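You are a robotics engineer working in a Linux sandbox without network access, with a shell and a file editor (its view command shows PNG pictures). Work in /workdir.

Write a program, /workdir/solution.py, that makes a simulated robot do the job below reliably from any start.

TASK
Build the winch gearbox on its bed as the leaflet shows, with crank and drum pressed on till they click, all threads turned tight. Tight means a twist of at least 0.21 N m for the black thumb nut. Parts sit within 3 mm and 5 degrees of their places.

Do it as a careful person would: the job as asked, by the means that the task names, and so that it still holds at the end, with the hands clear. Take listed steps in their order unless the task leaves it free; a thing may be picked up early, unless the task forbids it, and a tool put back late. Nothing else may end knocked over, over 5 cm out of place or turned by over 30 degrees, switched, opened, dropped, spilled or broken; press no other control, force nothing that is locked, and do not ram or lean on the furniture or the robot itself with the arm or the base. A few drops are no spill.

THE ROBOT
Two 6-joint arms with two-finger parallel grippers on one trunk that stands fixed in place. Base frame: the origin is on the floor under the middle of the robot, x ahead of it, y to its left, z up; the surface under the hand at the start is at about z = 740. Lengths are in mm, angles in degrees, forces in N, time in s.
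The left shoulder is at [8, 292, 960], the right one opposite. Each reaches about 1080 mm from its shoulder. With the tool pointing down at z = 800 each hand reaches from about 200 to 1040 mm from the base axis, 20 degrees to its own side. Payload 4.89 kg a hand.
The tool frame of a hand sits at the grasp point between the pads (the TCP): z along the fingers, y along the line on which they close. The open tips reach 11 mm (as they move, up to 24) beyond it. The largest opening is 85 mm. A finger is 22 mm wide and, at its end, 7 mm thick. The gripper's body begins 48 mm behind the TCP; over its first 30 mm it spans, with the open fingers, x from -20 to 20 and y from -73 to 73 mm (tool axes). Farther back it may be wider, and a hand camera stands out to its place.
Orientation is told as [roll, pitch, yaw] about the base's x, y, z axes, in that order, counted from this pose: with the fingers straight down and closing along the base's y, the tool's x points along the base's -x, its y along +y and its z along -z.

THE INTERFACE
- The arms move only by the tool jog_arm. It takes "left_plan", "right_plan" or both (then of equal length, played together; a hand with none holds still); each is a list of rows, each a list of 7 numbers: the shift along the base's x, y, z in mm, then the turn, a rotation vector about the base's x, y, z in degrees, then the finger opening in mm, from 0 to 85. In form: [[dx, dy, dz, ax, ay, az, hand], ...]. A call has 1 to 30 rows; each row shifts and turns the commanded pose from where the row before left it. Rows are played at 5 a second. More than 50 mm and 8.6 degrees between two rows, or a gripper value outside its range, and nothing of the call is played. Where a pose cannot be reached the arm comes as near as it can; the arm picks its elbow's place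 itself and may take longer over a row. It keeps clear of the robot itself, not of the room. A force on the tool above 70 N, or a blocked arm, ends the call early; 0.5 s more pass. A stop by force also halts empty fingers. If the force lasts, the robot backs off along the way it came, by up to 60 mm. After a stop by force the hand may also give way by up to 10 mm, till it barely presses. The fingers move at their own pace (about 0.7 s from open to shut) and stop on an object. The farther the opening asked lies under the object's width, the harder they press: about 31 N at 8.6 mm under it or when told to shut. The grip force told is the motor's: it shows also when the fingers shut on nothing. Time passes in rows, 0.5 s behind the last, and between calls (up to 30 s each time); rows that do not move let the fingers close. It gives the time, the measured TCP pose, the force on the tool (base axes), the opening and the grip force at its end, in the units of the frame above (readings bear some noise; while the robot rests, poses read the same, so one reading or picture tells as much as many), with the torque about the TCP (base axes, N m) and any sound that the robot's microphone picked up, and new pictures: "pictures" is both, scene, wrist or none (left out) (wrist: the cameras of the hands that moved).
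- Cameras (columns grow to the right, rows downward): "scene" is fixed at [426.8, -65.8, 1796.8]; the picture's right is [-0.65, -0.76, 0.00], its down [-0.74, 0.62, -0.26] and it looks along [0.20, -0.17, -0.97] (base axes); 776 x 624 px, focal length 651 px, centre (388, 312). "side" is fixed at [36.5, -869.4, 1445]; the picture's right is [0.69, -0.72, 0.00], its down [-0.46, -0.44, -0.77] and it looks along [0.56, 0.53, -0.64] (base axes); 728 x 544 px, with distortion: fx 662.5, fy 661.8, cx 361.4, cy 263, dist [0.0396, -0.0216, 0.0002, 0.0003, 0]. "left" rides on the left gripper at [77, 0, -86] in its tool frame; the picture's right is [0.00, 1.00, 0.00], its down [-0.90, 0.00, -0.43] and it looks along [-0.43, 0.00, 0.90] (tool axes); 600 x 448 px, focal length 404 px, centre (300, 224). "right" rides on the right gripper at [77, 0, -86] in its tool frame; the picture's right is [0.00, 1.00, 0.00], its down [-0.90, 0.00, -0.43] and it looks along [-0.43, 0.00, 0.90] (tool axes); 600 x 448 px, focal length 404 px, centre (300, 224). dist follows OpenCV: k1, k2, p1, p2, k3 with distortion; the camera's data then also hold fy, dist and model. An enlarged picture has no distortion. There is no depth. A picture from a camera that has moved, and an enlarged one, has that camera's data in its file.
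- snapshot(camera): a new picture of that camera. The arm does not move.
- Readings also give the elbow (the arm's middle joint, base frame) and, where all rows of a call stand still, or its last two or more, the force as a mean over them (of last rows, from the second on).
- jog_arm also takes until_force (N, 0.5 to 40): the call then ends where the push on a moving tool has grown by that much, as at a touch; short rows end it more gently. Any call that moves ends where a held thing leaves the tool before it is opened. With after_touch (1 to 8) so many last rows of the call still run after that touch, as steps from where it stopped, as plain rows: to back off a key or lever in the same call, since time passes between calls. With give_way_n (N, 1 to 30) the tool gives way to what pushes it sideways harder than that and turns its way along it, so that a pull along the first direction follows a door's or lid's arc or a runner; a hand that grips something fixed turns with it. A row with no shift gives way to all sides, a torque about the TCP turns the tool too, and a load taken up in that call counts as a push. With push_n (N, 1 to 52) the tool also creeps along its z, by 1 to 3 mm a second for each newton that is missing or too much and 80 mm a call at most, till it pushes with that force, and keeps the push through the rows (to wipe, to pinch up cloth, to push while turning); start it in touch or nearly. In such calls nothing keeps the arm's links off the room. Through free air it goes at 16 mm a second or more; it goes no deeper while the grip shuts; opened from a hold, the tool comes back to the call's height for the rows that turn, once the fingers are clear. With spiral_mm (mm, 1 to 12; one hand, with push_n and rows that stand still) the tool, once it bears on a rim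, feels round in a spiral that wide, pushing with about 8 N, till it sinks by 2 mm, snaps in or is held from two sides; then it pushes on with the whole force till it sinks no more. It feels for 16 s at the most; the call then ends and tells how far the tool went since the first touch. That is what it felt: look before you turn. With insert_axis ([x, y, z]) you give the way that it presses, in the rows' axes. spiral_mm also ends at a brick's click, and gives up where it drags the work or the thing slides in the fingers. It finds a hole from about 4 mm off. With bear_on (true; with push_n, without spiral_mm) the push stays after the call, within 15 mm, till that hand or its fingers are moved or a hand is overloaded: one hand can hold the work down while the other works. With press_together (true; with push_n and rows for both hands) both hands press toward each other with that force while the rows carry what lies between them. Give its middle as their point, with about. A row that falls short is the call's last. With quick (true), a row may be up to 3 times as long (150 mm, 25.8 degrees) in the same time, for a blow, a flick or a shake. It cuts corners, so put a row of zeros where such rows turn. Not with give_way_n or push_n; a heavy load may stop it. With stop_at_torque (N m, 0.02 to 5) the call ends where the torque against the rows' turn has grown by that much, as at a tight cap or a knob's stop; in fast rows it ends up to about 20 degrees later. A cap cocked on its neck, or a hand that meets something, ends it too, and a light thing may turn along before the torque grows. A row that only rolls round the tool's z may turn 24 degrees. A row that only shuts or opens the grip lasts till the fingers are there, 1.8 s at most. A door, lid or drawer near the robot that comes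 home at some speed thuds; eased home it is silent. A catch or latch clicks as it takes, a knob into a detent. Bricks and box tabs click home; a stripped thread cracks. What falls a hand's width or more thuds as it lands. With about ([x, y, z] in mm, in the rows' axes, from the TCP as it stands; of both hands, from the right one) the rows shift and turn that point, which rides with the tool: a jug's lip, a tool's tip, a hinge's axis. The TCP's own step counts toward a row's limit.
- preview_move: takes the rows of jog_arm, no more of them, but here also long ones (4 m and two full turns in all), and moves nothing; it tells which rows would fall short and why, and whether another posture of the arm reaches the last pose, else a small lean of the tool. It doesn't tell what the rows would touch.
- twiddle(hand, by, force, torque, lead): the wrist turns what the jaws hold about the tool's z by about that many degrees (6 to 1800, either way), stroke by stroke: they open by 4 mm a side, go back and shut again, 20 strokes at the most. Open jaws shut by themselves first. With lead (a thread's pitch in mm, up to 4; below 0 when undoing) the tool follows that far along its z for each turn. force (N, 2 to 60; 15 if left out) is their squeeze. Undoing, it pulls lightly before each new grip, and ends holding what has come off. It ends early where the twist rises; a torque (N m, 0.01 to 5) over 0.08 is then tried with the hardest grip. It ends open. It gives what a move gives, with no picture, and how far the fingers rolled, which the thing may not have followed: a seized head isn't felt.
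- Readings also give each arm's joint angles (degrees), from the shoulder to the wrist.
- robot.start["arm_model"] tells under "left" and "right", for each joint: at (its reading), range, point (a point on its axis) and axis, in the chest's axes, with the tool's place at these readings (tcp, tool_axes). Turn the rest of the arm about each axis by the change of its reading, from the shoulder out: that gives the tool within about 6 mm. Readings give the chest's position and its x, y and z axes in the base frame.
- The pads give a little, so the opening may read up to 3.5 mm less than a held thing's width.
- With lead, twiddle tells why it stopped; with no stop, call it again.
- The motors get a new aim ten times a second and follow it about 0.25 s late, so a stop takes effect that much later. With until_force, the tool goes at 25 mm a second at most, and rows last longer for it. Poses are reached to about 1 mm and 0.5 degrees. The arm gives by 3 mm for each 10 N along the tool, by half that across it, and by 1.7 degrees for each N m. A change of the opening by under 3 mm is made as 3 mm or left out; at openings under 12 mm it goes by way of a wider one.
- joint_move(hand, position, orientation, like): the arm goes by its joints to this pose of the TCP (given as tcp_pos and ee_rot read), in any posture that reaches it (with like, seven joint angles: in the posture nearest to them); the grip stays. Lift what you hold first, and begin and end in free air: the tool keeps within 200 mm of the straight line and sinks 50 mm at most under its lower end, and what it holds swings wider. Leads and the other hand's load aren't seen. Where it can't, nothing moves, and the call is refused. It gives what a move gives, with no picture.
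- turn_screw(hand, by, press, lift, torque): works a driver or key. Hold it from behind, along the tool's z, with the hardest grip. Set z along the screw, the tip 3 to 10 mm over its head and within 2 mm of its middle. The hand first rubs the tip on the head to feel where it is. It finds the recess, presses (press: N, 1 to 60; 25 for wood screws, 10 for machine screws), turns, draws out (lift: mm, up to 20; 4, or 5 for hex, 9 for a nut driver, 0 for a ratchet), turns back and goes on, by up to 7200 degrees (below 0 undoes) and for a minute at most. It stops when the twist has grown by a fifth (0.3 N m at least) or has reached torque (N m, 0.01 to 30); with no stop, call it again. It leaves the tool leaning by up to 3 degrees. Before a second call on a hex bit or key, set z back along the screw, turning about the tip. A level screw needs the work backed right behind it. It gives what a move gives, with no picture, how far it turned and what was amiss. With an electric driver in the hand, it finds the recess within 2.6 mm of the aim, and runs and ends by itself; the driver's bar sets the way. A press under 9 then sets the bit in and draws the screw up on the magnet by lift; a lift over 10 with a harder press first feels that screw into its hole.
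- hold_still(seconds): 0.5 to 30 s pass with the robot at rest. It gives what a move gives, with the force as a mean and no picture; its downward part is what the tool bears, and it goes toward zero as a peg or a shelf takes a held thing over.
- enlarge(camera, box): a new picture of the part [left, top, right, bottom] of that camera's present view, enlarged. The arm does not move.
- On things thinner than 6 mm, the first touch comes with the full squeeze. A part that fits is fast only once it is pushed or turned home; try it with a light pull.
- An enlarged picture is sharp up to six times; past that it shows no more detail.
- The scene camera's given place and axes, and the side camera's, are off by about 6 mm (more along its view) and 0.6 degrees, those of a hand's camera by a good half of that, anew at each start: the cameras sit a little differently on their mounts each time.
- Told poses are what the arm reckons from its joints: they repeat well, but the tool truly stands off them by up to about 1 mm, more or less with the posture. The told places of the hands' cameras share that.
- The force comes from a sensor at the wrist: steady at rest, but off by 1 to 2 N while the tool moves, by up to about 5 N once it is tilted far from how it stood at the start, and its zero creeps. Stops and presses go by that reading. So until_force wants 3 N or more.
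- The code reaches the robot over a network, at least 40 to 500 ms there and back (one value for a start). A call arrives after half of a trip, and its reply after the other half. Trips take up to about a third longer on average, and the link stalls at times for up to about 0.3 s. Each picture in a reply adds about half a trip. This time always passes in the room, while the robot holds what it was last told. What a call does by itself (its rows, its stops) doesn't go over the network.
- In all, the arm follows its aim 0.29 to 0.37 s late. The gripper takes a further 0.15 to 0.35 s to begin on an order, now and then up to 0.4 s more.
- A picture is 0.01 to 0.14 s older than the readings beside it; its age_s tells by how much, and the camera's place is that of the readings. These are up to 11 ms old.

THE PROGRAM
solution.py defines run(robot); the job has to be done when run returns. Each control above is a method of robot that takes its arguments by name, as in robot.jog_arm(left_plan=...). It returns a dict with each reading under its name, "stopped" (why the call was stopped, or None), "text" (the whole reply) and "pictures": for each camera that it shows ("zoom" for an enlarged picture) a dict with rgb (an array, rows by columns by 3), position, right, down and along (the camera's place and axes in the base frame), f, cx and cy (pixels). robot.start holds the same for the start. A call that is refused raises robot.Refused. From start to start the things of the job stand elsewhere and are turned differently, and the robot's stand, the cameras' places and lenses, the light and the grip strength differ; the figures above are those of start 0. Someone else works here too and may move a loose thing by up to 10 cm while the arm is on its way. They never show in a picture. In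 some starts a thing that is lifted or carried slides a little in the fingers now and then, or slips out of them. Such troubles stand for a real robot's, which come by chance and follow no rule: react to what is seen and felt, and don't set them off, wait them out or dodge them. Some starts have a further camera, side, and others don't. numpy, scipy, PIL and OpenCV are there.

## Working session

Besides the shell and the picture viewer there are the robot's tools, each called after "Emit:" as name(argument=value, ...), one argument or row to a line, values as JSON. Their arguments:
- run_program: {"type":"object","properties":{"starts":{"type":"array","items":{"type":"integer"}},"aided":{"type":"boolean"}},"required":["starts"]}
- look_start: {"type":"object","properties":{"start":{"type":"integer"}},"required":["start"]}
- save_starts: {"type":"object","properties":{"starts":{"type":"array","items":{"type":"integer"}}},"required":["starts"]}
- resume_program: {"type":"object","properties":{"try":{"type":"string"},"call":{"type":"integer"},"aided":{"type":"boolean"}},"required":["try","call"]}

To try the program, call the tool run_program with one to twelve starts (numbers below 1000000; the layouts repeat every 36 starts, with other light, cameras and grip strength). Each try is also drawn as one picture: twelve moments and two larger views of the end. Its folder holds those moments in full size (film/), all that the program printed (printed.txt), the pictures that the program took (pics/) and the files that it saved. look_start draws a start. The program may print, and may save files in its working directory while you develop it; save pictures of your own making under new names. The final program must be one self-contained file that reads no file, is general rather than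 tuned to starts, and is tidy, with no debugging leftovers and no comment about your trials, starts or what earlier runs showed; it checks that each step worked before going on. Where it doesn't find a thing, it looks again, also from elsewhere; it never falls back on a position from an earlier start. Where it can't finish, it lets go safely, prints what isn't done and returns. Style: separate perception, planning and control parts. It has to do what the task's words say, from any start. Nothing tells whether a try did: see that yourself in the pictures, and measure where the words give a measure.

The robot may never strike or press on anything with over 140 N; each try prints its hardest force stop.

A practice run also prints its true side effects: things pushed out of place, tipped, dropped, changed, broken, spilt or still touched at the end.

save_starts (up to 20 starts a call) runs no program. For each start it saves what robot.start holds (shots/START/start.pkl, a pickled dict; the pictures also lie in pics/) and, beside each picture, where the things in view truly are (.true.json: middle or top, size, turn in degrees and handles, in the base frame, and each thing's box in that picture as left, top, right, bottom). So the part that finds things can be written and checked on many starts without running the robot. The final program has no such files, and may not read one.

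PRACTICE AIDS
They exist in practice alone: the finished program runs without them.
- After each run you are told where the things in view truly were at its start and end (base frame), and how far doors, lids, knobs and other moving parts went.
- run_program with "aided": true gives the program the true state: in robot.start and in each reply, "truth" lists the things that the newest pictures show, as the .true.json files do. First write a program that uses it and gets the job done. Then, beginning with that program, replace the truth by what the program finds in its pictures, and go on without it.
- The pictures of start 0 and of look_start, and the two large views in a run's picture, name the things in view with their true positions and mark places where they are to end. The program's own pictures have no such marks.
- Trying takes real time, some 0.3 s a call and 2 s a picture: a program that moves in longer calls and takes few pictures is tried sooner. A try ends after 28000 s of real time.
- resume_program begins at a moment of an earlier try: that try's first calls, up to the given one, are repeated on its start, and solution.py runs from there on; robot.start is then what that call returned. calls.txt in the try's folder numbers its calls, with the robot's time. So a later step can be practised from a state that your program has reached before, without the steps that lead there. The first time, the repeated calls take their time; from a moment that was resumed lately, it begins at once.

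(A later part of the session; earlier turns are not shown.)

```bash
cd /workdir && cat src/30_plan.py src/40_arm.py
```

```text
# ======================================================================================
# Planning: reach and room
# ======================================================================================

TIGHT, EASY, WIDE = 2.5, 7.0, 13.0    # sideways margins round obstacles
HEADROOM = 10.0                       # kept over obstacles on the way
TRAVEL_HEIGHT = 62.0                  # over the bench, where no loose part stands higher
CARRY_HEIGHT = 8.0                    # the same for a held part, which should not have far to fall
CLIMB = 0.8                           # the slope on which a way rises to an obstacle
BACK_OFF = 75.0                       # from a grip to the place from which the hand looks at it
RELEASE_GAP = 10.0                    # by which the fingers open to let go
DROP_HEIGHT = 3.0                     # from which a part may settle on the bench
DOME = np.vstack([-UP, circle(0.6, -0.8, 8), circle(0.92, -0.38, 12)])


def arm_posture(hand, stances):
    """For each stance: whether the arm reaches it, points along its wrist and forearm, and the
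    yaw that the stance has when the last joint stays within its range."""
    axes = tool_axes(stances)
    wrist = stances[:, :3] - HAND_LENGTH * axes[:, :, 2] - SHOULDERS[hand]
    swing = np.arcsin(np.clip(WRIST_OFFSETS[hand] / np.hypot(wrist[:, 0], wrist[:, 1]), -1, 1))
    azimuth = np.degrees(np.arctan2(wrist[:, 1], wrist[:, 0]) - swing)
    side = heading(azimuth + 90)
    pivot = np.cross(axes[:, :, 2], side)
    bend = np.linalg.norm(pivot, axis=1, keepdims=True)
    pivot /= np.maximum(bend, 1e-6)
    knuckle = wrist - WRIST_LINK * pivot
    cuff = knuckle - WRIST_OFFSETS[hand] * side
    span = np.linalg.norm(cuff, axis=1, keepdims=True)
    along = (UPPER_ARM ** 2 - FOREARM ** 2 + span ** 2) / (2 * span)
    elbow = (along * cuff + np.sqrt(np.maximum(UPPER_ARM ** 2 - along ** 2, 0)) * np.cross(cuff, side)) / span
    twist = np.degrees(np.arctan2((pivot * axes[:, :, 1]).sum(1), -(pivot * axes[:, :, 0]).sum(1)))
    reached = ((span[:, 0] > 210) & (span[:, 0] < 813) & (bend[:, 0] > 0.35) & (np.abs(twist) < 168)
               & ((cuff * heading(azimuth)).sum(1) > 120))
    links = np.stack([knuckle, (knuckle + cuff) / 2] + [cuff + t * (elbow - cuff) for t in (0, 0.2, 0.4, 0.6)], 1)
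    return reached, links + SHOULDERS[hand], azimuth - twist + wrapped(stances[:, YAW] - azimuth + twist)


def unwound(hand, stance):
    return np.append(stance[:YAW], arm_posture(hand, np.array([stance], float))[2])


def backed_off(stances, by):
    stances = np.array(stances, float)
    stances[..., :3] -= by * tool_axes(stances)[..., 2]
    return stances


def between(start, goal):
    """Stances closely spaced on the straight way."""
    count = int(max(np.linalg.norm((goal - start)[:3]) / 12, np.linalg.norm((goal - start)[3:]) / 5)) + 2
    return np.linspace(start, goal, count)


def surface_points(bodies, spacing):
    points = []
    for body in bodies:
        hull, n = ConvexHull(body), int(np.ptp(body, axis=0).max() / spacing) + 1
        weights = np.array([(i, j, n - i - j) for i in range(n + 1) for j in range(n + 1 - i)]) / n
        dense = (weights @ body[hull.simplices]).reshape(-1, 3)
        points += [body[hull.vertices], dense[np.unique(np.round(dense / spacing), axis=0, return_index=True)[1]]]
    return np.vstack(points)


@cache
def finger_points(opening):
    bodies = finger_bodies(opening)
    return np.vstack([surface_points(bodies[:2], 7), surface_points(bodies[2:], 13)])


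@cache
def wrist_points():
    return surface_points(WRIST_BODIES, 22)


@cache
def part_points(kind):
    return surface_points(kind.bodies, 10)


class Relief:
    """The height of all that stands on the bench, on a grid."""
    LOW, STEP, SHAPE = np.array([0.0, -1200.0]), 2.0, (800, 1200)

    def __init__(self, table, things):
        self.table, self.heights, self._grown = table, np.full(self.SHAPE, table, np.float32), {}
        for thing in things:
            for body in thing.bodies():
                self._add(body)

    def _cells(self, points):
        cells = np.rint((points[..., :2] - self.LOW) / self.STEP).astype(int)
        return np.clip(cells[..., 0], 0, self.SHAPE[0] - 1), np.clip(cells[..., 1], 0, self.SHAPE[1] - 1)

    def _add(self, body):
        (i0, i1), (j0, j1) = self._cells(np.array([body.min(0), body.max(0)]))
        places = self.LOW + self.STEP * grid(np.arange(i0, i1 + 1), np.arange(j0, j1 + 1))
        faces = ConvexHull(body).equations
        slopes = np.where(np.abs(faces[:, 2]) < 1e-6, 1e-6, faces[:, 2])
        limits = -(places @ faces[:, :2].T + faces[:, 3]) / slopes
        top, bottom = limits[:, slopes > 0].min(1), limits[:, slopes < 0].max(1)
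        window = self.heights[i0:i1 + 1, j0:j1 + 1]
        window[:] = np.maximum(window, np.where(top >= bottom, top, -np.inf).reshape(window.shape))

    def under(self, points, margin):
        """The greatest height within the margin round each point."""
        if margin not in self._grown:
            cells = np.arange(-int(margin / self.STEP), int(margin / self.STEP) + 1) * self.STEP
            self._grown[margin] = cv2.dilate(self.heights, np.uint8(np.hypot(cells, cells[:, None]) <= margin + 0.5))
        return self._grown[margin][self._cells(points)]

    def gap(self, stances, points, margin, floor=0.0):
        """For each stance, how far the tool with these points of its frame could still sink."""
        placed = points @ tool_axes(stances).swapaxes(1, 2) + stances[:, None, :3]
        return (placed[..., 2] - np.maximum(self.under(placed, margin), self.table + floor)).min(1)

    def arm_gap(self, hand, stances, margin):
        """The same for wrist, hand camera and forearm."""
        links = (arm_posture(hand, stances)[1][:, :, None] + 56 * DOME).reshape(len(stances), -1, 3)
        return np.minimum((links[..., 2] - self.under(links, margin)).min(1), self.gap(stances, wrist_points(), margin))

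    def open_tracks(self, start, goal, area):
        """Pairs of turning points for ways that keep within the area and pass over few things, best first."""
        def cost(a, b):
            points = a[..., None, :] + np.linspace(0, 1, 40)[:, None] * (b - a)[..., None, :]
            risky = sum(self.under(points, margin) > self.table + 1 for margin in (WIDE, 2 * WIDE, 3 * WIDE))
            outside = ((points < area[0]) | (points > area[1]))[..., :2].any(-1)
            return np.linalg.norm(b - a, axis=-1) * (1 + (2 * risky + 6 * outside).mean(-1))

        start, goal = start[:3], np.append(goal[:2], start[2])
        firsts = np.vstack([start, grid(*(np.arange(a, b, 35) for a, b in zip(area[0][:2], area[1][:2])), start[2:])])
        seconds = np.vstack([goal, goal + circle(100, count=16)])
        totals = cost(start, firsts)[:, None] + cost(firsts[:, None], seconds) + cost(seconds, goal)
        return [(firsts[k // len(seconds)], seconds[k % len(seconds)]) for k in np.argsort(totals, axis=None)[:60:3]]

    def route(self, hand, start, goal, points, area=None):
        """Stances that lead from start to goal clear of everything. For a held part give the area:
        it then goes low and over bare bench as far as it can."""
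        start, goal = unwound(hand, start), unwound(hand, goal)
        near = np.append(start[:3] + goal[:3] + SHOULDERS[hand] * [0.5, 0.5, 0], start[3:] + goal[3:]) / [2.5, 2.5, 2, 2, 2, 2]
        detours = [[], [np.append(start[:3], goal[3:])], [np.append(goal[:3], start[3:])], [near],
                   [np.append(near[:3], start[3:]), np.append(near[:3], goal[3:])]]
        if area is not None:
            low = np.array([*goal[:2], min(start[2], goal[2]), *goal[3:]])
            detours = [[np.append(first, start[3:]), np.append(second, goal[3:]), low]
                       for first, second in self.open_tracks(start, goal, area)] + detours
        for margin, detour in itertools.product((WIDE, EASY), detours):
            corners = [start, *detour] + ([] if len(detour) == 3 else [goal])
            track = np.vstack([between(a, b) for a, b in zip(corners, corners[1:])])
            gap = np.minimum(self.gap(track, points, margin, TRAVEL_HEIGHT if area is None else CARRY_HEIGHT),
                             self.arm_gap(hand, track, margin))
            run = np.append(0, np.cumsum(np.linalg.norm(np.diff(track, axis=0) * [1, 1, 0, 2, 2, 2], axis=1)))
            ramps = track[:, 2] - gap + HEADROOM - CLIMB * np.maximum(np.abs(run[:, None] - run) - 12, 0)
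            track[:, 2] = np.maximum(track[:, 2], ramps.max(1))
            if arm_posture(hand, track[np.abs(track - start).max(1) > 3])[0].all():
                return [*track, goal]
        raise Trouble(f"no free way for the {hand} hand")

    def viewpoint(self, hand, target, distance, yaw, slant):
        """A stance from which the hand camera sees the target over the finger tips, as nearly as
        can be from that distance, towards that yaw and that far from straight down."""
        aim = CAMERA_TILT / 2
        options = grid(aim - slant + np.arange(-48, 25, 6), yaw + np.arange(-180, 180, 15), distance * np.array([1, 1.25, 1.6, 2]))
        stances = np.column_stack([np.zeros((len(options), 4)), options[:, :2]])
        axes = tool_axes(stances)
        rays = axes @ [-np.sin(np.radians(aim)), 0, np.cos(np.radians(aim))]
        stances[:, :3] = target - options[:, 2:] * rays - axes @ CAMERA_AT
        costs = (np.abs(options[:, 0] - aim + slant) + 0.5 * np.abs(options[:, 1] - yaw) + 40 * (options[:, 2] / distance))
        usable = arm_posture(hand, stances)[0] & (np.abs(options[:, 0]) < 50)
        for k in np.flatnonzero(usable)[np.argsort(costs[usable])]:
            stance = stances[k:k + 1]
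            if min(self.gap(stance, finger_points(FULL_OPENING), WIDE, TRAVEL_HEIGHT),
                   self.arm_gap(hand, stance, WIDE)) > HEADROOM:
                return stance[0], costs[k]
        return None, np.inf


# ======================================================================================
# Planning: how to take a part and where to put it
# ======================================================================================

@dataclass
class Grip:
    tool: Pose      # in the part's frame
    lean: float
    rolled: bool
    cost: float


@dataclass
class Transfer:
    hand: str
    source: Pose    # of the part
    grip: Pose      # the tool in the part's frame
    opening: float
    goal: Pose      # of the part
    seats: bool     # whether the goal is its seat


@cache
def possible_grips(kind):
    """All ways in which the pads can hold the part without touching the rest of it, best first."""
    tilts = [(lean, 0) for lean in np.arange(-60, 61, 7.5)] + [(0, roll) for roll in (-18, -12, -6, 6, 12, 18)]
    hulls = [ConvexHull(body).equations for body in kind.bodies]
    fingers = np.vstack([finger_points(kind.width + gap) for gap in (4, 12, 24)])
    flanks = grid([0], [-kind.width / 2, kind.width / 2], np.linspace(*kind.zone, 41)).reshape(2, -1, 3)
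    depth, full_bite, grips = tip_depth(kind.width), min(kind.zone[1] - max(kind.zone[0], kind.tips), 10), []
    for (lean, roll), side, offset, rise in itertools.product(tilts, kind.sides, (0, -4.5, 4.5, -9, 9), (0, 3, -3, 6, 10, -7)):
        axes = tool_axes([0, 0, 0, roll, lean, side])
        corner = (PAD_HALF_WIDTH * abs(axes[2, 0]) + offset * axes[2, 0] + kind.width / 2 * abs(axes[2, 1]))
        tool = Pose(UP * (kind.tips + rise + corner) - axes @ [offset, 0, depth], axes)
        x, _, z = np.moveaxis(tool.inverse()(flanks @ turned(UP * side).T), -1, 0)
        covered = (np.abs(x) <= PAD_HALF_WIDTH - 1) & (z <= depth) & (z >= depth - PAD_LENGTH)
        bite = covered.mean(1).min() * np.ptp(kind.zone)
        placed = tool(fingers)
        if bite >= (7.5 if roll else 3.5) and all((placed @ faces[:, :3].T + faces[:, 3]).max(1).min() > 1 for faces in hulls):
            twist = min(abs(wrapped(side, 180)), 30)
            cost = abs(lean) + 3 * abs(roll) + twist + abs(rise) + 0.3 * abs(offset) + 3 * max(full_bite - bite, 0)
            grips.append(Grip(tool, lean, roll != 0, cost))
    return sorted(grips, key=lambda grip: grip.cost)


def stances_for(poses, grip):
    tools = [pose @ grip for pose in poses]
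    angles = Rotation.from_matrix([tool.axes @ FINGERS_DOWN for tool in tools]).as_euler("xyz", degrees=True)
    return np.column_stack([[tool.at for tool in tools], angles])


def alike(kind, pose):
    """The poses in which the part looks just as in this one."""
    ends = [pose] + [flipped(kind, pose)] * bool(kind.reversible and pose.axes[2, 2] < 0.7)
    return [end @ Pose.level([0, 0, 0], turn) for end in ends for turn in np.arange(0, 360, kind.period or 15)]


def stance_costs(relief, hand, stances, kind, opening, lift):
    """How awkward it is to grip or let go in each stance, with room for that lift; infinite where
    it cannot be done."""
    costs = np.full(len(stances), np.inf)
    usable = np.flatnonzero(tool_axes(stances)[:, 2, 2] < -0.42)
    for moved in (stances, backed_off(stances, BACK_OFF), raised(stances, lift)):
        usable = usable[arm_posture(hand, moved[usable])[0]] if len(usable) else usable
    for width, back in ((opening, 0), (kind.width, 0), (opening, 25), (opening, 50), (opening, BACK_OFF)):
        if len(usable):
            placed = backed_off(stances[usable], back)
            usable = usable[(relief.gap(placed, finger_points(width), TIGHT) > 0.4) & (relief.arm_gap(hand, placed, EASY) > 5)]
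    if len(usable):
        cramped = sum(relief.gap(stances[usable], finger_points(opening), margin) < 0.4 for margin in (EASY, WIDE))
        costs[usable] = 15 * cramped + 15 * (relief.arm_gap(hand, stances[usable], WIDE) < 2 * HEADROOM)
    return costs


def free_spots(relief, spots, near):
    """Of these bare spots, some with room all round and within easy reach of the right hand."""
    reach = np.linalg.norm((spots - SHOULDERS["right"])[:, :2], axis=1)
    spots = spots[(reach > 400) & (reach < 820) & (relief.under(spots, 52) <= relief.table + 1)]
    spots, chosen = spots[np.argsort(np.linalg.norm(spots - near, axis=1))], []
    for spot in spots:
        if all(np.linalg.norm(spot - other) > 45 for other in chosen):
            chosen.append(spot)
    return chosen[:25]


def standing(thing, spots, axes, relief):
    """Poses of the thing on the bench at these spots, tilted like `axes`, in which it touches nothing."""
    points, poses = part_points(thing.kind), []
    for spot, yaw in itertools.product(spots, np.arange(0, 360, 30)):
        pose = Pose(np.zeros(3), turned(UP * yaw) @ axes)
        pose = pose.shifted(spot - pose(UP * thing.kind.height / 2) * [1, 1, 0] - UP * pose(points)[:, 2].min())
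        if relief.under(pose(points), WIDE).max() <= relief.table + 1:
            poses.append(pose)
    return poses


def plan_transfer(relief, thing, seat_pose, spots, yaw_now, rng=None):
    """Brings the thing to its seat if the right hand can do that in one go. Otherwise either hand
    sets it down upright within easy reach, or at least in the open. With rng the choice varies."""
    kind, sources = thing.kind, alike(thing.kind, thing.pose)

    def options():
        if thing.upright or kind is AXLE:
            yield True, alike(kind, seat_pose), 60 if kind is AXLE else 23
        near = free_spots(relief, spots, thing.middle)
        if kind is not AXLE:
            yield False, standing(thing, near, np.eye(3), relief), 60
        if not thing.upright:
            yield False, standing(thing, near, thing.pose.axes, relief), 60

    def noisy(costs):
        return costs + (rng.uniform(0, 20, len(costs)) if rng else 0)

    for seats, goals, steepest in options():
        best = (np.inf, None)
        for grip, hand, gap in itertools.product(possible_grips(kind), ["right"] + ["left"] * (not seats), (22, 10)):
            cost = grip.cost + 25 * (hand == "left") + 20 * (gap < 22)
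            if cost >= best[0] or not goals or abs(grip.lean) > steepest or (seats and grip.rolled and kind is not BRIDGE):
                continue
            picks = stances_for(sources, grip.tool)
            pick_costs = noisy(stance_costs(relief, hand, picks, kind, kind.width + gap, 70 if kind is AXLE else 45))
            if cost + pick_costs.min() >= best[0]:
                continue
            places = raised(stances_for(goals, grip.tool), 0 if seats else DROP_HEIGHT)
            place_costs = noisy(stance_costs(relief, hand, places, kind, kind.width + RELEASE_GAP, 70))
            place_costs += 0.02 * np.linalg.norm(places[:, :3] - thing.middle, axis=1) * (not seats)
            pick_yaws, place_yaws = arm_posture(hand, picks)[2], arm_posture(hand, places)[2]
            totals = (cost + (pick_costs + 0.02 * np.abs(pick_yaws - yaw_now))[:, None] + place_costs
                      + 0.04 * np.abs(pick_yaws[:, None] - place_yaws))
            i, j = np.unravel_index(np.argmin(totals), totals.shape)
            if totals[i, j] < best[0]:
                best = (totals[i, j], Transfer(hand, sources[i], grip.tool, kind.width + gap, goals[j], seats))
        if best[1]:
            return best[1]
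    raise Trouble(f"no way to take the {kind.name}")


def settled_hold(measured, grip):
    """The part's pose in the tool frame once the pads have centred and squared it."""
    error = measured @ grip
    lean = Rotation.from_matrix(error.axes).as_rotvec(degrees=True)[1]
    return Pose(error.at * [1, 0, 1], turned([0, lean, 0])) @ grip.inverse()
# ======================================================================================
# Control: the arms
# ======================================================================================

ROW_SHIFT, ROW_TURN, MOST_ROWS = 45.0, 7.5, 30
FEELING_STEP, FEELING_FORCE = 3.0, 8.0


def rows_through(stances):
    poses = [tool_pose(stance) for stance in stances]
    return [[*(b.at - a.at), *Rotation.from_matrix(b.axes @ a.axes.T).as_rotvec(degrees=True)]
            for a, b in zip(poses, poses[1:])]


def rows_along(way, pace):
    """Rows for the way through these stances, slowing down at its ends and at sharp corners."""
    corners = [way[0]]
    for stance in way[1:]:
        if np.abs(stance - corners[-1]).max() > 0.2:
            corners.append(stance)
    steps = np.diff(corners, axis=0) / np.repeat([ROW_SHIFT, ROW_TURN], 3) / pace
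    lengths = np.linalg.norm(steps, axis=1)
    marks = np.append(0, np.cumsum(lengths))
    bends = np.linalg.norm(np.diff(steps / lengths[:, None], axis=0), axis=1)
    halts, stops = [0, *marks[1:-1][bends > 0.72], marks[-1]], [0]
    for a, b in zip(halts, halts[1:]):
        count = int(np.ceil(b - a)) + 2
        shares = np.minimum(np.minimum(np.arange(1, count + 1), np.arange(count, 0, -1)), 3)
        stops += list(a + (b - a) * np.cumsum(shares) / shares.sum())
    return rows_through(np.column_stack([np.interp(stops, marks, values) for values in np.transpose(corners)]))


class Arm:
    """One arm with its gripper and its camera."""

    def __init__(self, robot, hand):
        self.robot, self.hand, self.reading = robot, hand, robot.start
        self.opening, self.heard = FULL_OPENING, ""
        self.lens = robot.start["pictures"][hand]
        self.camera = self.pose.inverse() @ camera_pose(self.lens)
        self.mount, self.gains = Pose(np.zeros(3)), white_balance(self.lens["rgb"], np.ones(3))

    @property
    def stance(self):
        return unwound(self.hand, np.append(self.reading[f"{self.hand}_tcp_pos"], self.reading[f"{self.hand}_ee_rot"]))

    @property
    def pose(self):
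        return tool_pose(self.stance)

    @property
    def width(self):
        return self.reading[f"{self.hand}_width"]

    def call(self, control, **given):
        """Runs a control, and gives the reason why it stopped early, if it did."""
        try:
            self.reading = getattr(self.robot, control)(**given)
        except self.robot.Refused as refusal:
            raise Trouble(f"{control} was refused: {refusal}")
        self.heard += f" {self.reading.get('heard') or ''}"
        return self.reading["stopped"]

    def jog(self, rows, **options):
        plan = [[*map(float, row), float(self.opening)] for row in rows]
        return self.call("jog_arm", **{f"{self.hand}_plan": plan}, **options)

    def follow(self, way, pace=1.0):
        """Moves through free air along these stances, and makes up for what is missing at the end."""
        for rest in (way, way[-1:]):
            rows = rows_along([self.stance, *rest], pace)
            for part in np.array_split(rows, len(rows) // MOST_ROWS + 1):
                stopped = self.jog([*part, np.zeros(6)])
                if stopped:
                    raise Trouble(stopped)
            if np.linalg.norm((self.stance - way[-1])[:3]) < 2.5:
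                return
        raise Trouble(f"the {self.hand} hand did not get where it was sent")

    def feel(self, goal):
        """Moves slowly towards the goal till it touches something. Gives the way that is left."""
        start, goal = self.stance, unwound(self.hand, goal)
        count = int(np.clip(np.linalg.norm((goal - start)[:3]) / FEELING_STEP, 1, MOST_ROWS))
        self.jog(rows_through(np.linspace(start, goal, count + 1)), until_force=FEELING_FORCE)
        return np.linalg.norm((self.stance - goal)[:3])

    def press(self, force, turns, **options):
        """Pushes straight down with that force for as many rows as there are turns about the upright."""
        self.jog([[0, 0, 0, 0, 0, turn] for turn in turns], push_n=force, insert_axis=[0, 0, -1], **options)

    def grip(self, opening):
        self.opening = min(opening, FULL_OPENING)
        self.jog([np.zeros(6)])

    def back_off(self, by=BACK_OFF):
        self.follow([backed_off(self.stance, by)], pace=0.5)

    def look(self, point=None, size=0.0):
        """A new view: the whole picture, or the part that shows so many mm round the point."""
        whole = np.array(self.lens["rgb"].shape[1::-1])
        corner, extent = np.zeros(2), whole
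        if point is not None:
            camera = self.pose @ self.camera @ self.mount
            extent = whole * np.clip(size * self.lens["f"] / np.linalg.norm(point - camera.at) / whole[1], 0.25, 1)
            corner = np.clip(project(self.lens, camera, point) - extent / 2, 0, whole - extent)
        window = [int(round(value)) for value in (*corner, *(corner + extent))]
        picture = self.robot.enlarge(camera=self.hand, box=window)["pictures"]["zoom"]
        if point is None:
            self.gains = white_balance(picture["rgb"], self.gains)
        fingers = [self.pose(body) for body in finger_bodies(self.width, 0.5)]
        return View(picture, self.mount, white_balance(picture["rgb"], self.gains), fingers)


@dataclass
class Bench:
    """What is known about the things on the bench."""
    bed: Pose = field(default_factory=lambda: Pose.level(UP * BENCH_TOP))
    fixed: list = field(default_factory=list)
    loose: list = field(default_factory=list)
    fitted: list = field(default_factory=list)
    missing: list = field(default_factory=list)     # each with the pose in which it was last known
    spots: np.ndarray = None

    @property
    def table(self):
        return self.bed.at[2]

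    def things(self, but=None):
        return [thing for thing in self.fixed + self.loose + self.fitted if thing is not but]

    def relief(self, but=None):
        return Relief(self.table, self.things(but))

    def file(self, thing, under=None):
        """Moves the thing to that list, or takes it out of all."""
        for things in (self.fixed, self.loose, self.fitted, self.missing):
            things[:] = [other for other in things if other is not thing] + [thing] * (things is under)


class Hands:
    """Moves either arm about the bench while the other one waits out of the way."""

    def __init__(self, robot, bench):
        self.arms, self.bench = {hand: Arm(robot, hand) for hand in ("left", "right")}, bench

    def travel(self, arm, stance, load=None):
        """`load` is the held thing, with its pose in the tool frame."""
        points = [finger_points(round(arm.width))]
        points.append(load.pose(part_points(load.kind)) if load else finger_points(round(arm.opening)))
        area = self.bench.bed.at + CARRY_AREA if load else None
        arm.follow(self.bench.relief().route(arm.hand, arm.stance, stance, np.vstack(points), area), 0.55 if load else 1.0)

    def park(self, but=None):
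        for hand, arm in self.arms.items():
            if hand != but and np.abs(arm.stance - PARKED[hand]).max() > 10:
                self.travel(arm, PARKED[hand])

    def send(self, hand, stance, opening):
        self.park(but=hand)
        arm = self.arms[hand]
        arm.opening = min(opening, FULL_OPENING)
        self.travel(arm, stance)
        return arm
```

```bash
cd /workdir && cat src/45_scout.py src/50_job.py; cat dev/h_main.py dev/rec.py; ls dev runs
```

```text
# ======================================================================================
# Control: looking round
# ======================================================================================

SURVEY_DISTANCE = 430.0
SURVEY = [("left", x, 540) for x in (260, 20, -220)] + [("right", -220, 170), ("right", -220, -270), ("right", 20, -270),
                                                        ("right", 260, -270), ("right", 260, 170), ("right", 20, 170)]
# Distance, yaw and slant of the views of the bed from which each hand camera is calibrated.
CALIBRATION = {"right": [(280, 0, 12), (190, -90, 12), (200, -150, 12), (190, 0, 30), (180, 0, 0), (190, 90, 12), (200, 150, 12)],
               "left": [(330, -45, 40), (200, -45, 40), (220, -100, 30), (220, 10, 30)]}


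class Scout:
    """Carries the hand cameras about, and keeps what is known of the bench up to date."""

    def __init__(self, hands, bench):
        self.hands, self.bench = hands, bench

    def view(self, target, distance, yaw=0.0, slant=0.0, size=None, hands=("right", "left")):
        """A list with one view of the target; empty if no hand gets to see it."""
        relief = self.bench.relief()
        options = [(*relief.viewpoint(hand, target, distance, yaw, slant), hand) for hand in hands]
        stance, cost, hand = min(options, key=lambda option: option[1] + 25 * (option[2] == "left"))
        if stance is None:
            return []
        try:
            arm = self.hands.send(hand, stance, FULL_OPENING)
        except Trouble:
            return []
        return [arm.look(target, size) if size else arm.look()]

    def survey(self, shift=(0, 0, 0)):
        """Views of the whole workplace, by hand."""
        views = {"left": [], "right": []}
        for hand, x, y in SURVEY:
            views[hand] += self.view(self.bench.bed.at + [x, y, 0] + shift, SURVEY_DISTANCE, hands=[hand])
        return views

    def explore(self):
        """Finds the bed, what stands round it, and the parts; calibrates the hand cameras on the way."""
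        bench = self.bench
        bench.fixed = [Thing(Kind("unseen", "", [box([200, -1100, 0], [1500, 1100, 275])]), bench.bed)]
        self.hands.park()
        bench.bed = self.look_for_bed()
        surveys = self.survey()
        views = surveys["left"] + surveys["right"]
        self.note_fixtures(views)
        for hand in ("right", "left"):
            mount = self.calibrate_hand(hand)
            for view in surveys[hand]:
                view.remount(mount)
        self.note_fixtures(views)
        chart = self.chart(views)
        bench.spots = find_bare_spots(chart, bench.table)
        self.note_bridge(chart)
        self.note_rack(chart)
        for kinds in ([SHORT_SPACER, LONG_SPACER, PINION, DOUBLE_GEAR, DRUM_GEAR, CRANK, DRUM], [NUT]):
            bench.loose += find_parts(views, kinds, bench.table, bench.things())

    def look_for_bed(self):
        views = []
        for x, y in itertools.product((650, 850, 450), (-300, 50, -600)):
            views += self.view(np.array([x, y, BENCH_TOP]), SURVEY_DISTANCE, slant=10, hands=["right"])
            bed = find_bed(views, BENCH_TOP) if views else None
            if bed:
                return bed
        raise Trouble("the bed is not found")

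    def calibrate_hand(self, hand):
        arm, views = self.hands.arms[hand], []
        for farther in (0, 40):
            for distance, yaw, slant in CALIBRATION[hand]:
                views += self.view(self.bench.bed([0, 0, BUSH_TOP]), distance + farther, yaw, slant, 150, [hand])
            try:
                arm.mount, self.bench.bed = calibrate(views, self.bench.bed, hand == "left")
                return arm.mount
            except Trouble as trouble:
                print(f"{hand} camera: {trouble}")
        if hand == "right":
            raise Trouble("the right hand camera cannot be calibrated")
        return arm.mount

    def chart(self, views):
        return Chart(views, self.bench.bed.at + [-340, -600, 0], self.bench.bed.at + [440, 560, 0])

    def note_fixtures(self, views):
        bed = self.bench.bed
        self.bench.fixed = [Thing(kind, bed) for kind in BED] + find_leaflets(views, bed) + find_clutter(views, bed)

    def replace(self, kinds, things):
        """Drops what was known about loose things of these kinds in favour of the new ones."""
        for thing in self.bench.fixed + self.bench.loose:
            if thing.kind in kinds:
                self.bench.file(thing)
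        for thing in things:
            self.bench.file(thing, self.bench.loose if thing.kind in KIT else self.bench.fixed)

    def note_bridge(self, chart):
        pose = find_bridge(chart, self.bench.table + REST.height)
        if pose:
            self.replace([BRIDGE, REST], [Thing(BRIDGE, pose), Thing(REST, pose.shifted(-UP * REST.height))])

    def note_rack(self, chart):
        pose, filled = find_rack(chart, self.bench.table, self.wanted(AXLE))
        if pose:
            self.replace([RACK, AXLE], [Thing(RACK, pose)] + [Thing(AXLE, pose @ Pose.level([RACK_SLOTS[k], 0, RACK_FLOOR]))
                                                              for k in filled])

    def wanted(self, kind):
        return KIT[kind] - sum(thing.kind is kind for thing in self.bench.fitted)

    def known(self, kind):
        return [thing for thing in self.bench.loose if thing.kind is kind]

    def find(self, kind):
        """The loose parts of this kind, after a search for any that went missing."""
        lost = [thing for thing in self.bench.missing if thing.kind is kind]
        for thing in lost:
            self.bench.file(thing)
            place = np.append(thing.middle[:2], self.bench.table)
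            self.search(kind, self.view(place, 340, 0, 5) + self.view(place, 340, 90, 5))
        for shift in ([0, 0, 0], [-90, 110, 0]):
            if len(self.known(kind)) < (self.wanted(kind) if lost else 1):
                self.search(kind, sum(self.survey(shift).values(), []))
                lost = []
        if not self.known(kind):
            raise Trouble(f"no {kind.name} is found")
        return self.known(kind)

    def search(self, kind, views):
        bench = self.bench
        if kind is AXLE:
            self.note_rack(self.chart(views))
        elif kind is BRIDGE:
            self.note_bridge(self.chart(views))
        else:
            found = find_parts(views, [kind], bench.table, bench.things())
            bench.loose += found[:self.wanted(kind) - len(self.known(kind))]

    def height_on_pin(self, thing, rises):
        """By how much the thing sits over the pose in which it is believed to be; None if it is gone.
        The right hand has just backed off from it."""
        kind = thing.kind
        views = [self.hands.arms["right"].look(thing.pose(UP * kind.height), view_size(kind))]
        rise = sight_on_pin(views, kind, thing.pose, rises)
        if rise is None or abs(rise) > SEATED:
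            for yaw in (0, 100, -100):
                views += self.view(thing.pose(UP * kind.height), 180, yaw, 25, view_size(kind), ["right"])
            rise = sight_on_pin(views, kind, thing.pose, rises)
        return rise


def view_size(kind):
    """How many mm a close view of such a part should show."""
    return 45 + 2 * max(abs(x) + radius for x, _, radius in kind.rings)
# ======================================================================================
# Control: the job
# ======================================================================================

ATTEMPTS = 9
SEATED = 2.5                          # how far over its seat a part may seem to sit
WIGGLE = [3] * 4 + [-3] * 8 + [3] * 4  # degrees a row, to let gear teeth find their gaps
PRESSING_FORCES = (30, 38, 46)


class Builder:
    """Takes the parts to their seats, one step of the leaflet after the other."""

    def __init__(self, robot):
        self.bench = Bench()
        self.hands = Hands(robot, self.bench)
        self.scout = Scout(self.hands, self.bench)
        self.to_do = list(STEPS)
        self.rng = np.random.default_rng(0)
        self.held = None    # arm, thing and its pose in the tool frame

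    def build(self):
        self.scout.explore()
        while self.to_do:
            self.fit(self.to_do[0])
            print(f"done: {self.to_do.pop(0).title}")

    def fit(self, seat):
        failures = 0
        for _ in range(ATTEMPTS):
            try:
                if not self.seated(seat):
                    self.bring(seat, failures > 1)
                for thing in self.seated(seat):
                    self.check_seat(thing, seat)
                    if seat.home:
                        (self.screw if seat.kind is NUT else self.press_home)(thing, seat)
                    return
            except Trouble as trouble:
                print(f"{seat.title}: {trouble}")
                failures += 1
                self.let_go()
        raise Trouble(f"gave up on the {seat.title}")

    def seated(self, seat):
        """A list with the part that was put on this seat, if there is one."""
        place = seat.pose(self.bench.bed, seat.rest).at
        return [thing for thing in self.bench.fitted
                if thing.kind is seat.kind and np.linalg.norm((thing.pose.at - place)[:2]) < 5]

    def bring(self, seat, vary):
        """Moves a part to its seat, or else to a handier place."""
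        bench = self.bench
        thing = min(self.scout.find(seat.kind), key=lambda thing: np.linalg.norm(thing.middle - SHOULDERS["right"]))
        transfer = plan_transfer(bench.relief(but=thing), thing, seat.pose(bench.bed, seat.rest), bench.spots,
                                 self.hands.arms["right"].stance[YAW], self.rng if vary else None)
        self.pick(thing, transfer)
        if transfer.seats:
            self.insert(seat, transfer.goal)
        else:
            self.set_down(transfer.goal)

    def check_seat(self, thing, seat):
        rise = self.scout.height_on_pin(thing, np.arange(-10 if seat.home else -3, 22, 0.5))
        if rise is None:
            self.bench.file(thing, self.bench.missing)
            raise Trouble("it is not on its seat")
        thing.pose = thing.pose.shifted(UP * rise * (abs(rise) > SEATED))
        if rise > SEATED:
            self.bench.file(thing, self.bench.loose)
            raise Trouble(f"it sits {rise:.0f} mm too high")

    def pick(self, thing, transfer):
        bench, kind = self.bench, thing.kind
        grasp = stance_of(thing.pose @ transfer.grip)
        arm = self.hands.send(transfer.hand, backed_off(grasp, BACK_OFF), transfer.opening)
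        bench.file(thing, bench.missing)
        pose = sight(arm.look(thing.middle, view_size(kind) + kind.height / 2), thing, bench.things())
        if not pose:
            raise Trouble("it is no longer where it was seen")
        thing.pose = pose
        grasp = unwound(arm.hand, stance_of(pose @ transfer.grip))
        arm.follow([backed_off(grasp, 40)], pace=0.5)
        if arm.feel(grasp) > 3:
            arm.back_off()
            raise Trouble("the fingers met something on the way down")
        arm.grip(0)
        if abs(arm.width - kind.width) > 4:
            arm.grip(transfer.opening)
            arm.back_off()
            raise Trouble("the fingers did not close on it")
        bench.file(thing)
        self.held = (arm, thing, settled_hold(arm.pose.inverse() @ pose, transfer.grip))

    def carry(self, goal, over):
        """Takes the held part to that height over the goal, and looks how it now sits in the fingers.
        Gives the stance that brings it to the goal."""
        arm, thing, hold = self.held
        self.hands.travel(arm, raised(stance_of(goal @ hold.inverse()), over), Thing(thing.kind, hold))
        self.check_grip()
        view = arm.look((arm.pose @ hold)(UP * thing.kind.height), view_size(thing.kind) - 15)
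        hold = sight_held(view, thing.kind, arm.pose, hold)
        self.held = (arm, thing, hold)
        return unwound(arm.hand, stance_of(goal @ hold.inverse()))

    def check_grip(self):
        arm, thing, _ = self.held
        if arm.width < thing.kind.width - 5:
            raise Trouble("it slipped out of the fingers")

    def release(self, pose, under):
        arm, thing, _ = self.held
        self.check_grip()
        arm.grip(thing.kind.width + RELEASE_GAP)
        self.held, thing.pose = None, pose
        self.bench.file(thing, under)
        arm.back_off()

    def set_down(self, goal):
        stance = self.carry(goal, 26)
        self.held[0].feel(raised(stance, -6))
        self.release(goal, self.bench.loose)

    def insert(self, seat, goal):
        arm, thing, _ = self.held
        way = seat.entry - seat.rest
        home = self.carry(goal, way + 14)
        arm.follow([raised(home, way + 4)], pace=0.3)
        for attempt in range(5):
            arm.feel(np.array([*(arm.stance if attempt else home)[:2], home[2] - 4, *home[3:]]))
            self.check_grip()
            left = arm.stance[2] - home[2]
            if left < SEATED - 0.5:
                return self.release(goal, self.bench.fitted)
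            if left > way - 2.5 and attempt:
                arm.press(10, [0] * 5, spiral_mm=5)
            else:
                pin = (goal.at - arm.pose.at) * [1, 1, 0]
                arm.press(10, WIGGLE if thing.kind.toothed else [0] * 8, about=pin.tolist())
        raise Trouble("it does not go on to its seat")

    def screw(self, nut, seat):
        """Turns the nut down its stud till the twist rises to NUT_TORQUE."""
        grasp = self.stance_over(nut, NUT.tips, NUT.width + RELEASE_GAP, but=nut)
        arm = self.hands.send("right", raised(grasp, 25), NUT.width + RELEASE_GAP)
        arm.feel(grasp)
        stopped = None
        for _ in range(6):
            stopped = stopped or arm.call("twiddle", hand="right", by=1800, lead=THREAD_PITCH, torque=NUT_TORQUE)
        arm.grip(NUT.width + RELEASE_GAP)
        arm.back_off()
        nut.pose = seat.pose(self.bench.bed, seat.home)
        rise = self.scout.height_on_pin(nut, np.arange(-3, 14, 0.5))
        if rise is None:
            self.bench.file(nut, self.bench.missing)
            raise Trouble("it came off its stud")
        if rise > SEATED or "torque asked" not in (stopped or ""):
            nut.pose = nut.pose.shifted(UP * max(rise, 0))
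            raise Trouble(f"it is not tight yet ({stopped})")

    def press_home(self, thing, seat):
        """Presses on the part with shut finger tips till it clicks."""
        touch = self.stance_over(thing, thing.kind.height + 1, 0)
        arm = self.hands.send("right", raised(touch, 20), 0)
        arm.feel(raised(touch, -6))
        for force in PRESSING_FORCES:
            if "snap" not in arm.heard:
                arm.press(force, [0] * 10)
        arm.back_off()
        if "snap" not in arm.heard:
            raise Trouble("no click was heard")
        arm.heard = ""

    def stance_over(self, thing, tips, opening, but=None):
        """The upright stance of the right hand with its tips that high over the thing's foot,
        turned so that it has room."""
        relief, now = self.bench.relief(but), self.hands.arms["right"].stance[YAW]
        at = thing.pose.at + UP * (tips + tip_depth(opening))
        stances = grid(at[:1], at[1:2], at[2:], [0], [0], now + np.arange(-180, 180, 15))
        reached, _, yaws = arm_posture("right", stances)
        cramped = sum(relief.gap(stances, finger_points(opening), margin) < 0 for margin in (TIGHT, EASY))
        return unwound("right", stances[np.argmin(1000 * ~reached + 200 * cramped + np.abs(yaws - now))])

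    def let_go(self):
        """Puts a held part back where it came from; one that has slipped out counts as missing."""
        if not self.held:
            return
        arm, thing, hold = self.held
        try:
            self.check_grip()
            self.set_down(thing.pose)
        except Trouble:
            if self.held:
                thing.pose = arm.pose @ hold
                self.bench.file(thing, self.bench.missing)
                self.held = None
                arm.grip(thing.kind.width + RELEASE_GAP)


def run(robot):
    builder = Builder(robot)
    try:
        builder.build()
    except Trouble as trouble:
        print(f"{trouble}. Not done: {', '.join(seat.title for seat in builder.to_do)}")
    try:
        builder.hands.park()
    except Trouble as trouble:
        print(f"the hands are not parked: {trouble}")
# ---------------------------------------------------------------- dev harness: the real program, recorded
import traceback as _tb, time as _time
_print, _log = print, open('log.txt', 'w')
_state = {}
STOP_AFTER = None


def print(*a):
    r = _state['rec']
    _print(f"[{r._n} t={r.time:.0f}]", *a, file=_log, flush=True)
    if not str(a[0]).startswith('done:'):
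        _print(f"[{r._n}]", *a)


def _snapshot(builder):
    b = builder.bench
    out = {name: [(t.kind.name, t.kind.colour, t.kind.bodies if t.kind.name in ('clutter', 'unseen') else None, t.pose.at.copy(), t.pose.axes.copy()) for t in getattr(b, name)]
           for name in ('fixed', 'loose', 'fitted', 'missing')}
    out['bed'] = (b.bed.at.copy(), b.bed.axes.copy())
    out['arms'] = {h: (a.mount.at.copy(), a.mount.axes.copy(), np.array(a.gains), a.opening) for h, a in builder.hands.arms.items()}
    out['to_do'] = len(builder.to_do)
    held = builder.held
    out['held'] = held and (held[0].hand, held[1].kind.name, held[2].at.copy(), held[2].axes.copy())
    return out


class _Rec(Recorder):
    time = 0.0

    def _save(self, name, given, reply):
        self.time = reply.get('time_s', self.time)
        NOTE.clear()
        if 'builder' in _state:
            NOTE.update(_snapshot(_state['builder']))
        NOTE['stack'] = [f.name for f in _tb.extract_stack() if f.filename.endswith('solution.py')][2:-2]
        NOTE['cpu'] = _time.process_time()
        Recorder._save(self, name, given, reply)


_Builder = Builder


class Builder(_Builder):
    def __init__(self, robot):
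        _Builder.__init__(self, robot)
        _state['builder'] = self
        if STOP_AFTER is not None:
            self.to_do = self.to_do[:STOP_AFTER]


_run = run


def run(robot):
    _state['rec'] = _Rec(robot)
    try:
        _run(_state['rec'])
    except Exception:
        print(_tb.format_exc()[-900:])
    print(f"end, {len(_state['builder'].to_do)} to do, cpu {_time.process_time():.0f}, t {_state['rec'].time:.0f}")


# ---------------------------------------------------------------- dev-only recorder
import pickle as _pickle, os as _os


class Recorder:
    def __init__(self, robot):
        self._robot, self.Refused, self.start, self._n = robot, robot.Refused, robot.start, 0
        self._file = open('rec.pkl', 'wb')
        self._save('start', {}, robot.start)

    def _save(self, name, given, reply):
        r = dict(reply)
        r['pictures'] = {c: dict(p, rgb=cv2.imencode('.jpg', p['rgb'], [cv2.IMWRITE_JPEG_QUALITY, 96, cv2.IMWRITE_JPEG_SAMPLING_FACTOR, cv2.IMWRITE_JPEG_SAMPLING_FACTOR_444])[1]) for c, p in reply.get('pictures', {}).items()}
        _pickle.dump((self._n, name, given, r, dict(NOTE)), self._file)
        self._file.flush()

    def __getattr__(self, name):
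        def call(**given):
            self._n += 1
            reply = getattr(self._robot, name)(**given)
            self._save(name, given, reply)
            return reply
        return call


NOTE = {}
dev:
bed.png
beds.pkl
cal009.pkl
colours.py
geo.py
h_carry.py
h_collect.py
h_main.py
h_phys.py
layouts.py
load.py
parts.png
rec.py
replay.py
scenes0.png
scenes1.png
scenes2.png
scenes3.png
show.py
t.png
t2.png
t_cal.py
t_drops.py
t_find.py
t_geo.py
t_geo2.py
t_geo3.py
t_held.py
t_moves.py
t_plan.py
t_seat.py
t_survey.py

runs:
003_start0
004_start0
005_start0
006_start0
007_start0
008_start0
009_start0
009_start14
009_start21
009_start26
009_start3
009_start32
010_start0
011_start0
012_start1
012_start11
012_start13
012_start15
012_start16
012_start2
012_start3
012_start4
012_start5
012_start6
012_start7
012_start9
013_start0
013_start14
013_start3
014_start0
014_start1
014_start11
014_start12
014_start14
014_start15
014_start16
014_start18
014_start26
014_start5
014_start6
014_start8
```

```bash
cd /workdir/dev && cat load.py layouts.py t_plan.py replay.py show.py t_survey.py
```

```text
import pickle, cv2, glob, sys, numpy as np
np.set_printoptions(precision=2, suppress=True, linewidth=170)
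def core():
    ns = {'__name__': 'core'}
    import types
    m = types.ModuleType('core'); sys.modules['core'] = m
    for f in sorted(glob.glob('/workdir/src/*.py')):
        exec(compile(open(f).read(), f, 'exec'), m.__dict__)
    return m
def load(run, pics=True):
    f = open((glob.glob(f'/workdir/runs/{run}/rec.pkl') or glob.glob(f'/workdir/runs/{run}*/rec.pkl'))[0], 'rb'); out = []
    while True:
        try: x = pickle.load(f)
        except Exception: break
        if pics:
            for p in x[3]['pictures'].values(): p['rgb'] = cv2.imdecode(p['rgb'], 1)
        out.append(x)
    return out
def sheet(ims, cols, name='/workdir/dev/t.png', scale=1.0):
    ims = [cv2.resize(i, None, fx=scale, fy=scale, interpolation=cv2.INTER_AREA) for i in ims]
    h = max(i.shape[0] for i in ims); w = max(i.shape[1] for i in ims)
    ims = [np.pad(i, ((0, h - i.shape[0]), (0, w - i.shape[1]), (0, 0))) for i in ims]
    while len(ims) % cols: ims.append(ims[0] * 0)
    cv2.imwrite(name, np.vstack([np.hstack(ims[i:i + cols]) for i in range(0, len(ims), cols)])[..., ::-1])
import sys; sys.path.insert(0,'/workdir/dev')
from load import *
c=core(); globals().update({k:v for k,v in c.__dict__.items() if not k.startswith('__')})
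import json,time
K = {'steel axle': AXLE, 'short spacer': SHORT_SPACER, 'long spacer': LONG_SPACER, 'crank pinion': PINION, 'double gear': DOUBLE_GEAR, 'drum gear': DRUM_GEAR, 'bearing bridge': BRIDGE, 'black thumb nut': NUT, 'hand crank': CRANK, 'string drum': DRUM}
def truth_of(s):
    T=[]
    for f in glob.glob(f'/workdir/shots/{s}/pics/*.true.json'):
        for t in json.load(open(f))['things']:
            if not any(u['name']==t['name'] and u['centre']==t['centre'] for u in T): T.append(t)
    return T
def layout(s):
    start=pickle.load(open(f'/workdir/shots/{s}/start.pkl','rb'))
    p=start['pictures']['scene']
    v=View(p,Pose(np.zeros(3)),white_balance(p['rgb'],np.ones(3)),[])
    bed=find_bed([v],740)
    return bed, v
if __name__=='__main__':
    out={}
    for s in range(36):
        bed,v=layout(s)
        if bed is None: print(s,None); continue
        L=find_leaflets([v],bed)
        print(s,bed.at,round(bed.yaw),[(l.pose.at-bed.at,round(l.pose.yaw)) for l in L])
        out[s]=(bed.at,bed.yaw,[(l.pose.at,l.pose.yaw) for l in L])
    pickle.dump(out,open('/workdir/dev/beds.pkl','wb'))
from layouts import *
import traceback
beds=pickle.load(open('/workdir/dev/beds.pkl','rb'))
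def bench_of(s):
    at,yaw,L=beds[s]
    bed=Pose.level([round((at[0]-32)/50)*50+32, round(at[1]/50)*50, 740],-90)
    if s==17: bed=Pose.level([532,-250,740],-90)
    b=Bench(bed=bed)
    l=L[0] if L and s!=24 else (bed.at+[225,0,0],0)
    b.fixed=[Thing(k,bed) for k in BED]+[Thing(LEAFLET,Pose.level(l[0]-at+bed.at if L and s!=24 else l[0],l[1])),Thing(LEAFLET,Pose.level(bed.at+[221,670,0]))]
    ax=[]
    for t in truth_of(s):
        if t['name'] in K:
            k=K[t['name']]; p=Pose.level([*t['centre'][:2],t['foot_top_z'][0]],t['yaw'])
            if k is CRANK: p=p@Pose.level([-10,0,0])
            b.loose.append(Thing(k,p))
            if k is AXLE: ax.append(p)
            if k is BRIDGE: b.fixed.append(Thing(REST,p.shifted(-12*UP)))
    m=np.mean([p.at for p in ax],0); b.fixed.append(Thing(RACK,Pose.level([*m[:2],740],bearing(ax[0].at-ax[1].at))))
    b.spots=grid(bed.at[0]+np.arange(-290,180,12),bed.at[1]+np.arange(-550,330,12),[740])
    return b
WAYS=[]
if __name__=='__main__':
  for s in map(int,sys.argv[1:]):
    b=bench_of(s); now={h:PARKED[h].copy() for h in PARKED}; out=[]; t0=time.time(); tmax=0
    for seat in STEPS:
        for n in range(3):
            try:
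                thing=min([t for t in b.loose if t.kind is seat.kind],key=lambda t:np.linalg.norm(t.middle-SHOULDERS['right']))
                t1=time.time()
                tr=plan_transfer(b.relief(thing),thing,seat.pose(b.bed,seat.rest),b.spots,now['right'][YAW])
                tmax=max(tmax,time.time()-t1)
                g=stance_of(tr.source@tr.grip); h=tr.hand
                way=b.relief().route(h,now[h],backed_off(g,BACK_OFF),finger_points(round(tr.opening)))
                b.file(thing)
                hold=tr.grip.inverse(); home=stance_of(tr.goal@tr.grip)
                over=seat.entry-seat.rest+14 if tr.seats else 26
                way2=b.relief().route(h,g,raised(home,over),np.vstack([finger_points(seat.kind.width),hold(part_points(seat.kind))]),b.bed.at+CARRY_AREA); tmax=max(tmax,time.time()-t1); WAYS.append((s,seat,[g]+way2,tr)); rows=np.array(rows_along([unwound(h,g)]+way2,.55)); r1=np.array(rows_along([now[h]]+way,1)); assert np.linalg.norm(r1[:,:3],axis=1).max()<50 and np.linalg.norm(r1[:,3:],axis=1).max()<8.6
                now[h]=backed_off(home,BACK_OFF); thing.pose=tr.goal; b.file(thing,b.fitted if tr.seats else b.loose)
                note=('L' if h=='left' else '')+('' if tr.seats else 'relay')+(f' lean{g[LEAN]:.0f}' if abs(g[LEAN])>1 else '')+(f' roll{g[ROLL]:.0f}' if abs(g[ROLL])>1 else '')+(' tight' if tr.opening<seat.kind.width+20 else '')+(f' rows{len(rows)}' if len(rows)>58 else '')
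                hi=max(w[2] for w in way2)-740
                if hi>170: note+=f' hi{hi:.0f}'
                if note: out.append(f'{seat.title}:{note}')
                if tr.seats: break
            except Trouble as e:
                out.append(f'!!{seat.title}: {e}'); break
    print(s,b.bed.at[:2],f'{time.time()-t0:.0f}s max {tmax:.1f}',out,flush=True)

    if len(sys.argv)<6:
        rel=bench_of(s).relief(); im=cv2.cvtColor(np.uint8(np.clip((rel.heights-740)*2+40*(rel.heights>741),0,255)),cv2.COLOR_GRAY2RGB); im=cv2.resize(im,None,fx=2,fy=2,interpolation=0)
        for s2,seat,way,tr in WAYS:
            if s2==s:
                for a,c in zip(way,way[1:]):
                    z=(tool_pose(c)@tr.grip.inverse()).at[2]-740
                    cv2.line(im,(int(a[1]+1200),int(a[0])),(int(c[1]+1200),int(c[0])),(int(min(z*3,255)),int(max(255-z*3,0)),0),2)
        x,y=b.bed.at[:2].astype(int); cv2.imwrite(f'/tmp/way{s}.png',im[x-330:x+330,y+1200-500:y+1200+450,::-1])
from layouts import *
KN={k.name:k for k in list(KIT)+[RACK,REST,LEAFLET]}
def bench_at(note):
    b=Bench(bed=Pose(*note['bed'])); bed=iter(BED)
    for name in ('fixed','loose','fitted','missing'):
        for kn,col,bodies,at,ax in note[name]:
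            k=KN.get(kn) or (Kind(kn,col,bodies) if bodies else next(bed))
            getattr(b,name).append(Thing(k,Pose(at,ax)))
    return b
def reading_before(R,n):
    while R[n][1]=='enlarge': n-=1
    return R[n][3]
def tool_at(R,n,h):
    r=reading_before(R,n); return tool_pose(np.append(r[h+'_tcp_pos'],r[h+'_ee_rot'])), r[h+'_width']
def view_at(R,n):
    _,name,g,r,note=R[n]; h=g['camera']; p=r['pictures']['zoom']
    if p['rgb'].ndim<3: p['rgb']=cv2.imdecode(p['rgb'],1)
    tool,w=tool_at(R,n,h); a=note['arms'][h]
    return View(p,Pose(a[0],a[1]),white_balance(p['rgb'],a[2]),[tool(b) for b in finger_bodies(w,0.5)])
def draw(v,things=(),rings=True,text='',size=None):
    im=v.picture['rgb'].copy()
    for t,col in things:
        if t.kind.rings and rings:
            for p in v.project(Rings(t.kind.rings,t.pose).placed(np.zeros((1,4)),0)[0]): cv2.circle(im,(int(p[0]*16),int(p[1]*16)),14,col,-1,cv2.LINE_AA,4)
        else:
            for cnt in cv2.findContours(v.outline(t.bodies()),cv2.RETR_LIST,cv2.CHAIN_APPROX_NONE)[0]: cv2.polylines(im,[cnt],True,col,1)
    if size: im=cv2.resize(im,None,fx=size/im.shape[1],fy=size/im.shape[1],interpolation=cv2.INTER_AREA)
    cv2.putText(im,text,(4,16),0,0.55,(255,255,0),2)
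    return im
def truth_at(R,n,kind=None):
    return [t for t in R[n][3].get('truth') or [] if kind is None or K.get(t['name']) is kind]
def pics(R,key=''): return [n for n,name,g,r,note in R if name=='enlarge' and key in '>'.join(note['stack'])]
import sys; sys.path.insert(0,'/workdir/dev')
from load import *
run=sys.argv[1]; a=int(sys.argv[2]) if len(sys.argv)>2 else 0; b=int(sys.argv[3]) if len(sys.argv)>3 else 10**6
for n,name,given,r,note in load(run,False):
    if a<=n<=b:
        h='left' if ('left_plan' in given or given.get('camera')=='left' or given.get('hand')=='left') else 'right'
        st='>'.join(s for s in note.get('stack',[]) if s not in('run','build','fit','call','jog','follow','bring'))[-24:]
        if name=='enlarge':
            if len(sys.argv)>4: print(n,st,[(t['centre'],t['yaw'],t['tilt']) for t in r.get('truth') or [] if sys.argv[4] in t['name']])
            continue
        plan=np.array(given.get(h+'_plan',[[0]*7]))
        o=' '.join(f'{k[:6]}={v}' for k,v in given.items() if not k.endswith('_plan') and k not in('camera','hand','insert_axis','box','about'))
        f=lambda v,d=1:' '.join(f'{x:.{d}f}' for x in v)
        stop=(r.get('stopped') or '').replace('the force on the tool changed by as much as was asked','touch').replace('; the commanded pose is now the measured one','').replace('stopped in row','row').replace(' (right hand)','')
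        print(n,h[0],st,f"{len(plan)}r[{f(plan[:,:6].sum(0),0)}]{plan[-1,6]:.0f}",o,'->',f(r[h+'_tcp_pos']),'|',f(r[h+'_ee_rot'],0),'w',r.get(h+'_width'),'F',f(r[h+'_ft_force'],0),stop[:70],r.get('heard') or '')
from replay import *
def survey_of(run):
    R=load(run,False); n1=pics(R,'pick')[0]; b=bench_at(R[n1][4]); arms=R[n1][4]['arms']; views=[]
    for n in pics(R,'explore>survey'):
        v=view_at(R,n); a=arms[R[n][2]['camera']]; v.remount(Pose(a[0],a[1])); views.append(v)
    return R,b,views
if __name__=='__main__':
  for d in sorted(glob.glob('/workdir/runs/'+sys.argv[1]+'*')):
    run=d.split('/')[-1]; s=int(run.split('start')[1])%36
    R,b,views=survey_of(run); T=[t for t in truth_of(s) if t['name'] in K]
    known=b.fixed+[t for t in b.loose if t.kind in (BRIDGE,AXLE)]
    good,bad=[],[]
    for kind in [SHORT_SPACER, LONG_SPACER, PINION, DOUBLE_GEAR, DRUM_GEAR, CRANK, DRUM, NUT]:
        M=[m for v in views for m in find_upright(v,kind,b.table,known)]
        for t in [t for t in T if K[t['name']] is kind]:
            sc=sorted([round(m[0],2) for m in M if np.linalg.norm(m[1].pose([10*(kind is CRANK),0,0])[:2]-t['centre'][:2])<10],reverse=True)
            good.append((sc[0] if sc else 0,kind.name[:7],len(sc)))
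        for m in M:
            d=[(np.linalg.norm(m[1].pose([10*(kind is CRANK),0,0])[:2]-t['centre'][:2]),K[t['name']]) for t in T]; dd,kk=min(d,key=lambda x:x[0])
            if dd>25: bad.append((round(m[0],2),kind.name[:7],(m[1].pose.at-b.bed.at)[:2].round().astype(int).tolist()))
    print(run,'weakest',sorted(good)[:3],'false',sorted(bad,reverse=True)[:4],flush=True)
```

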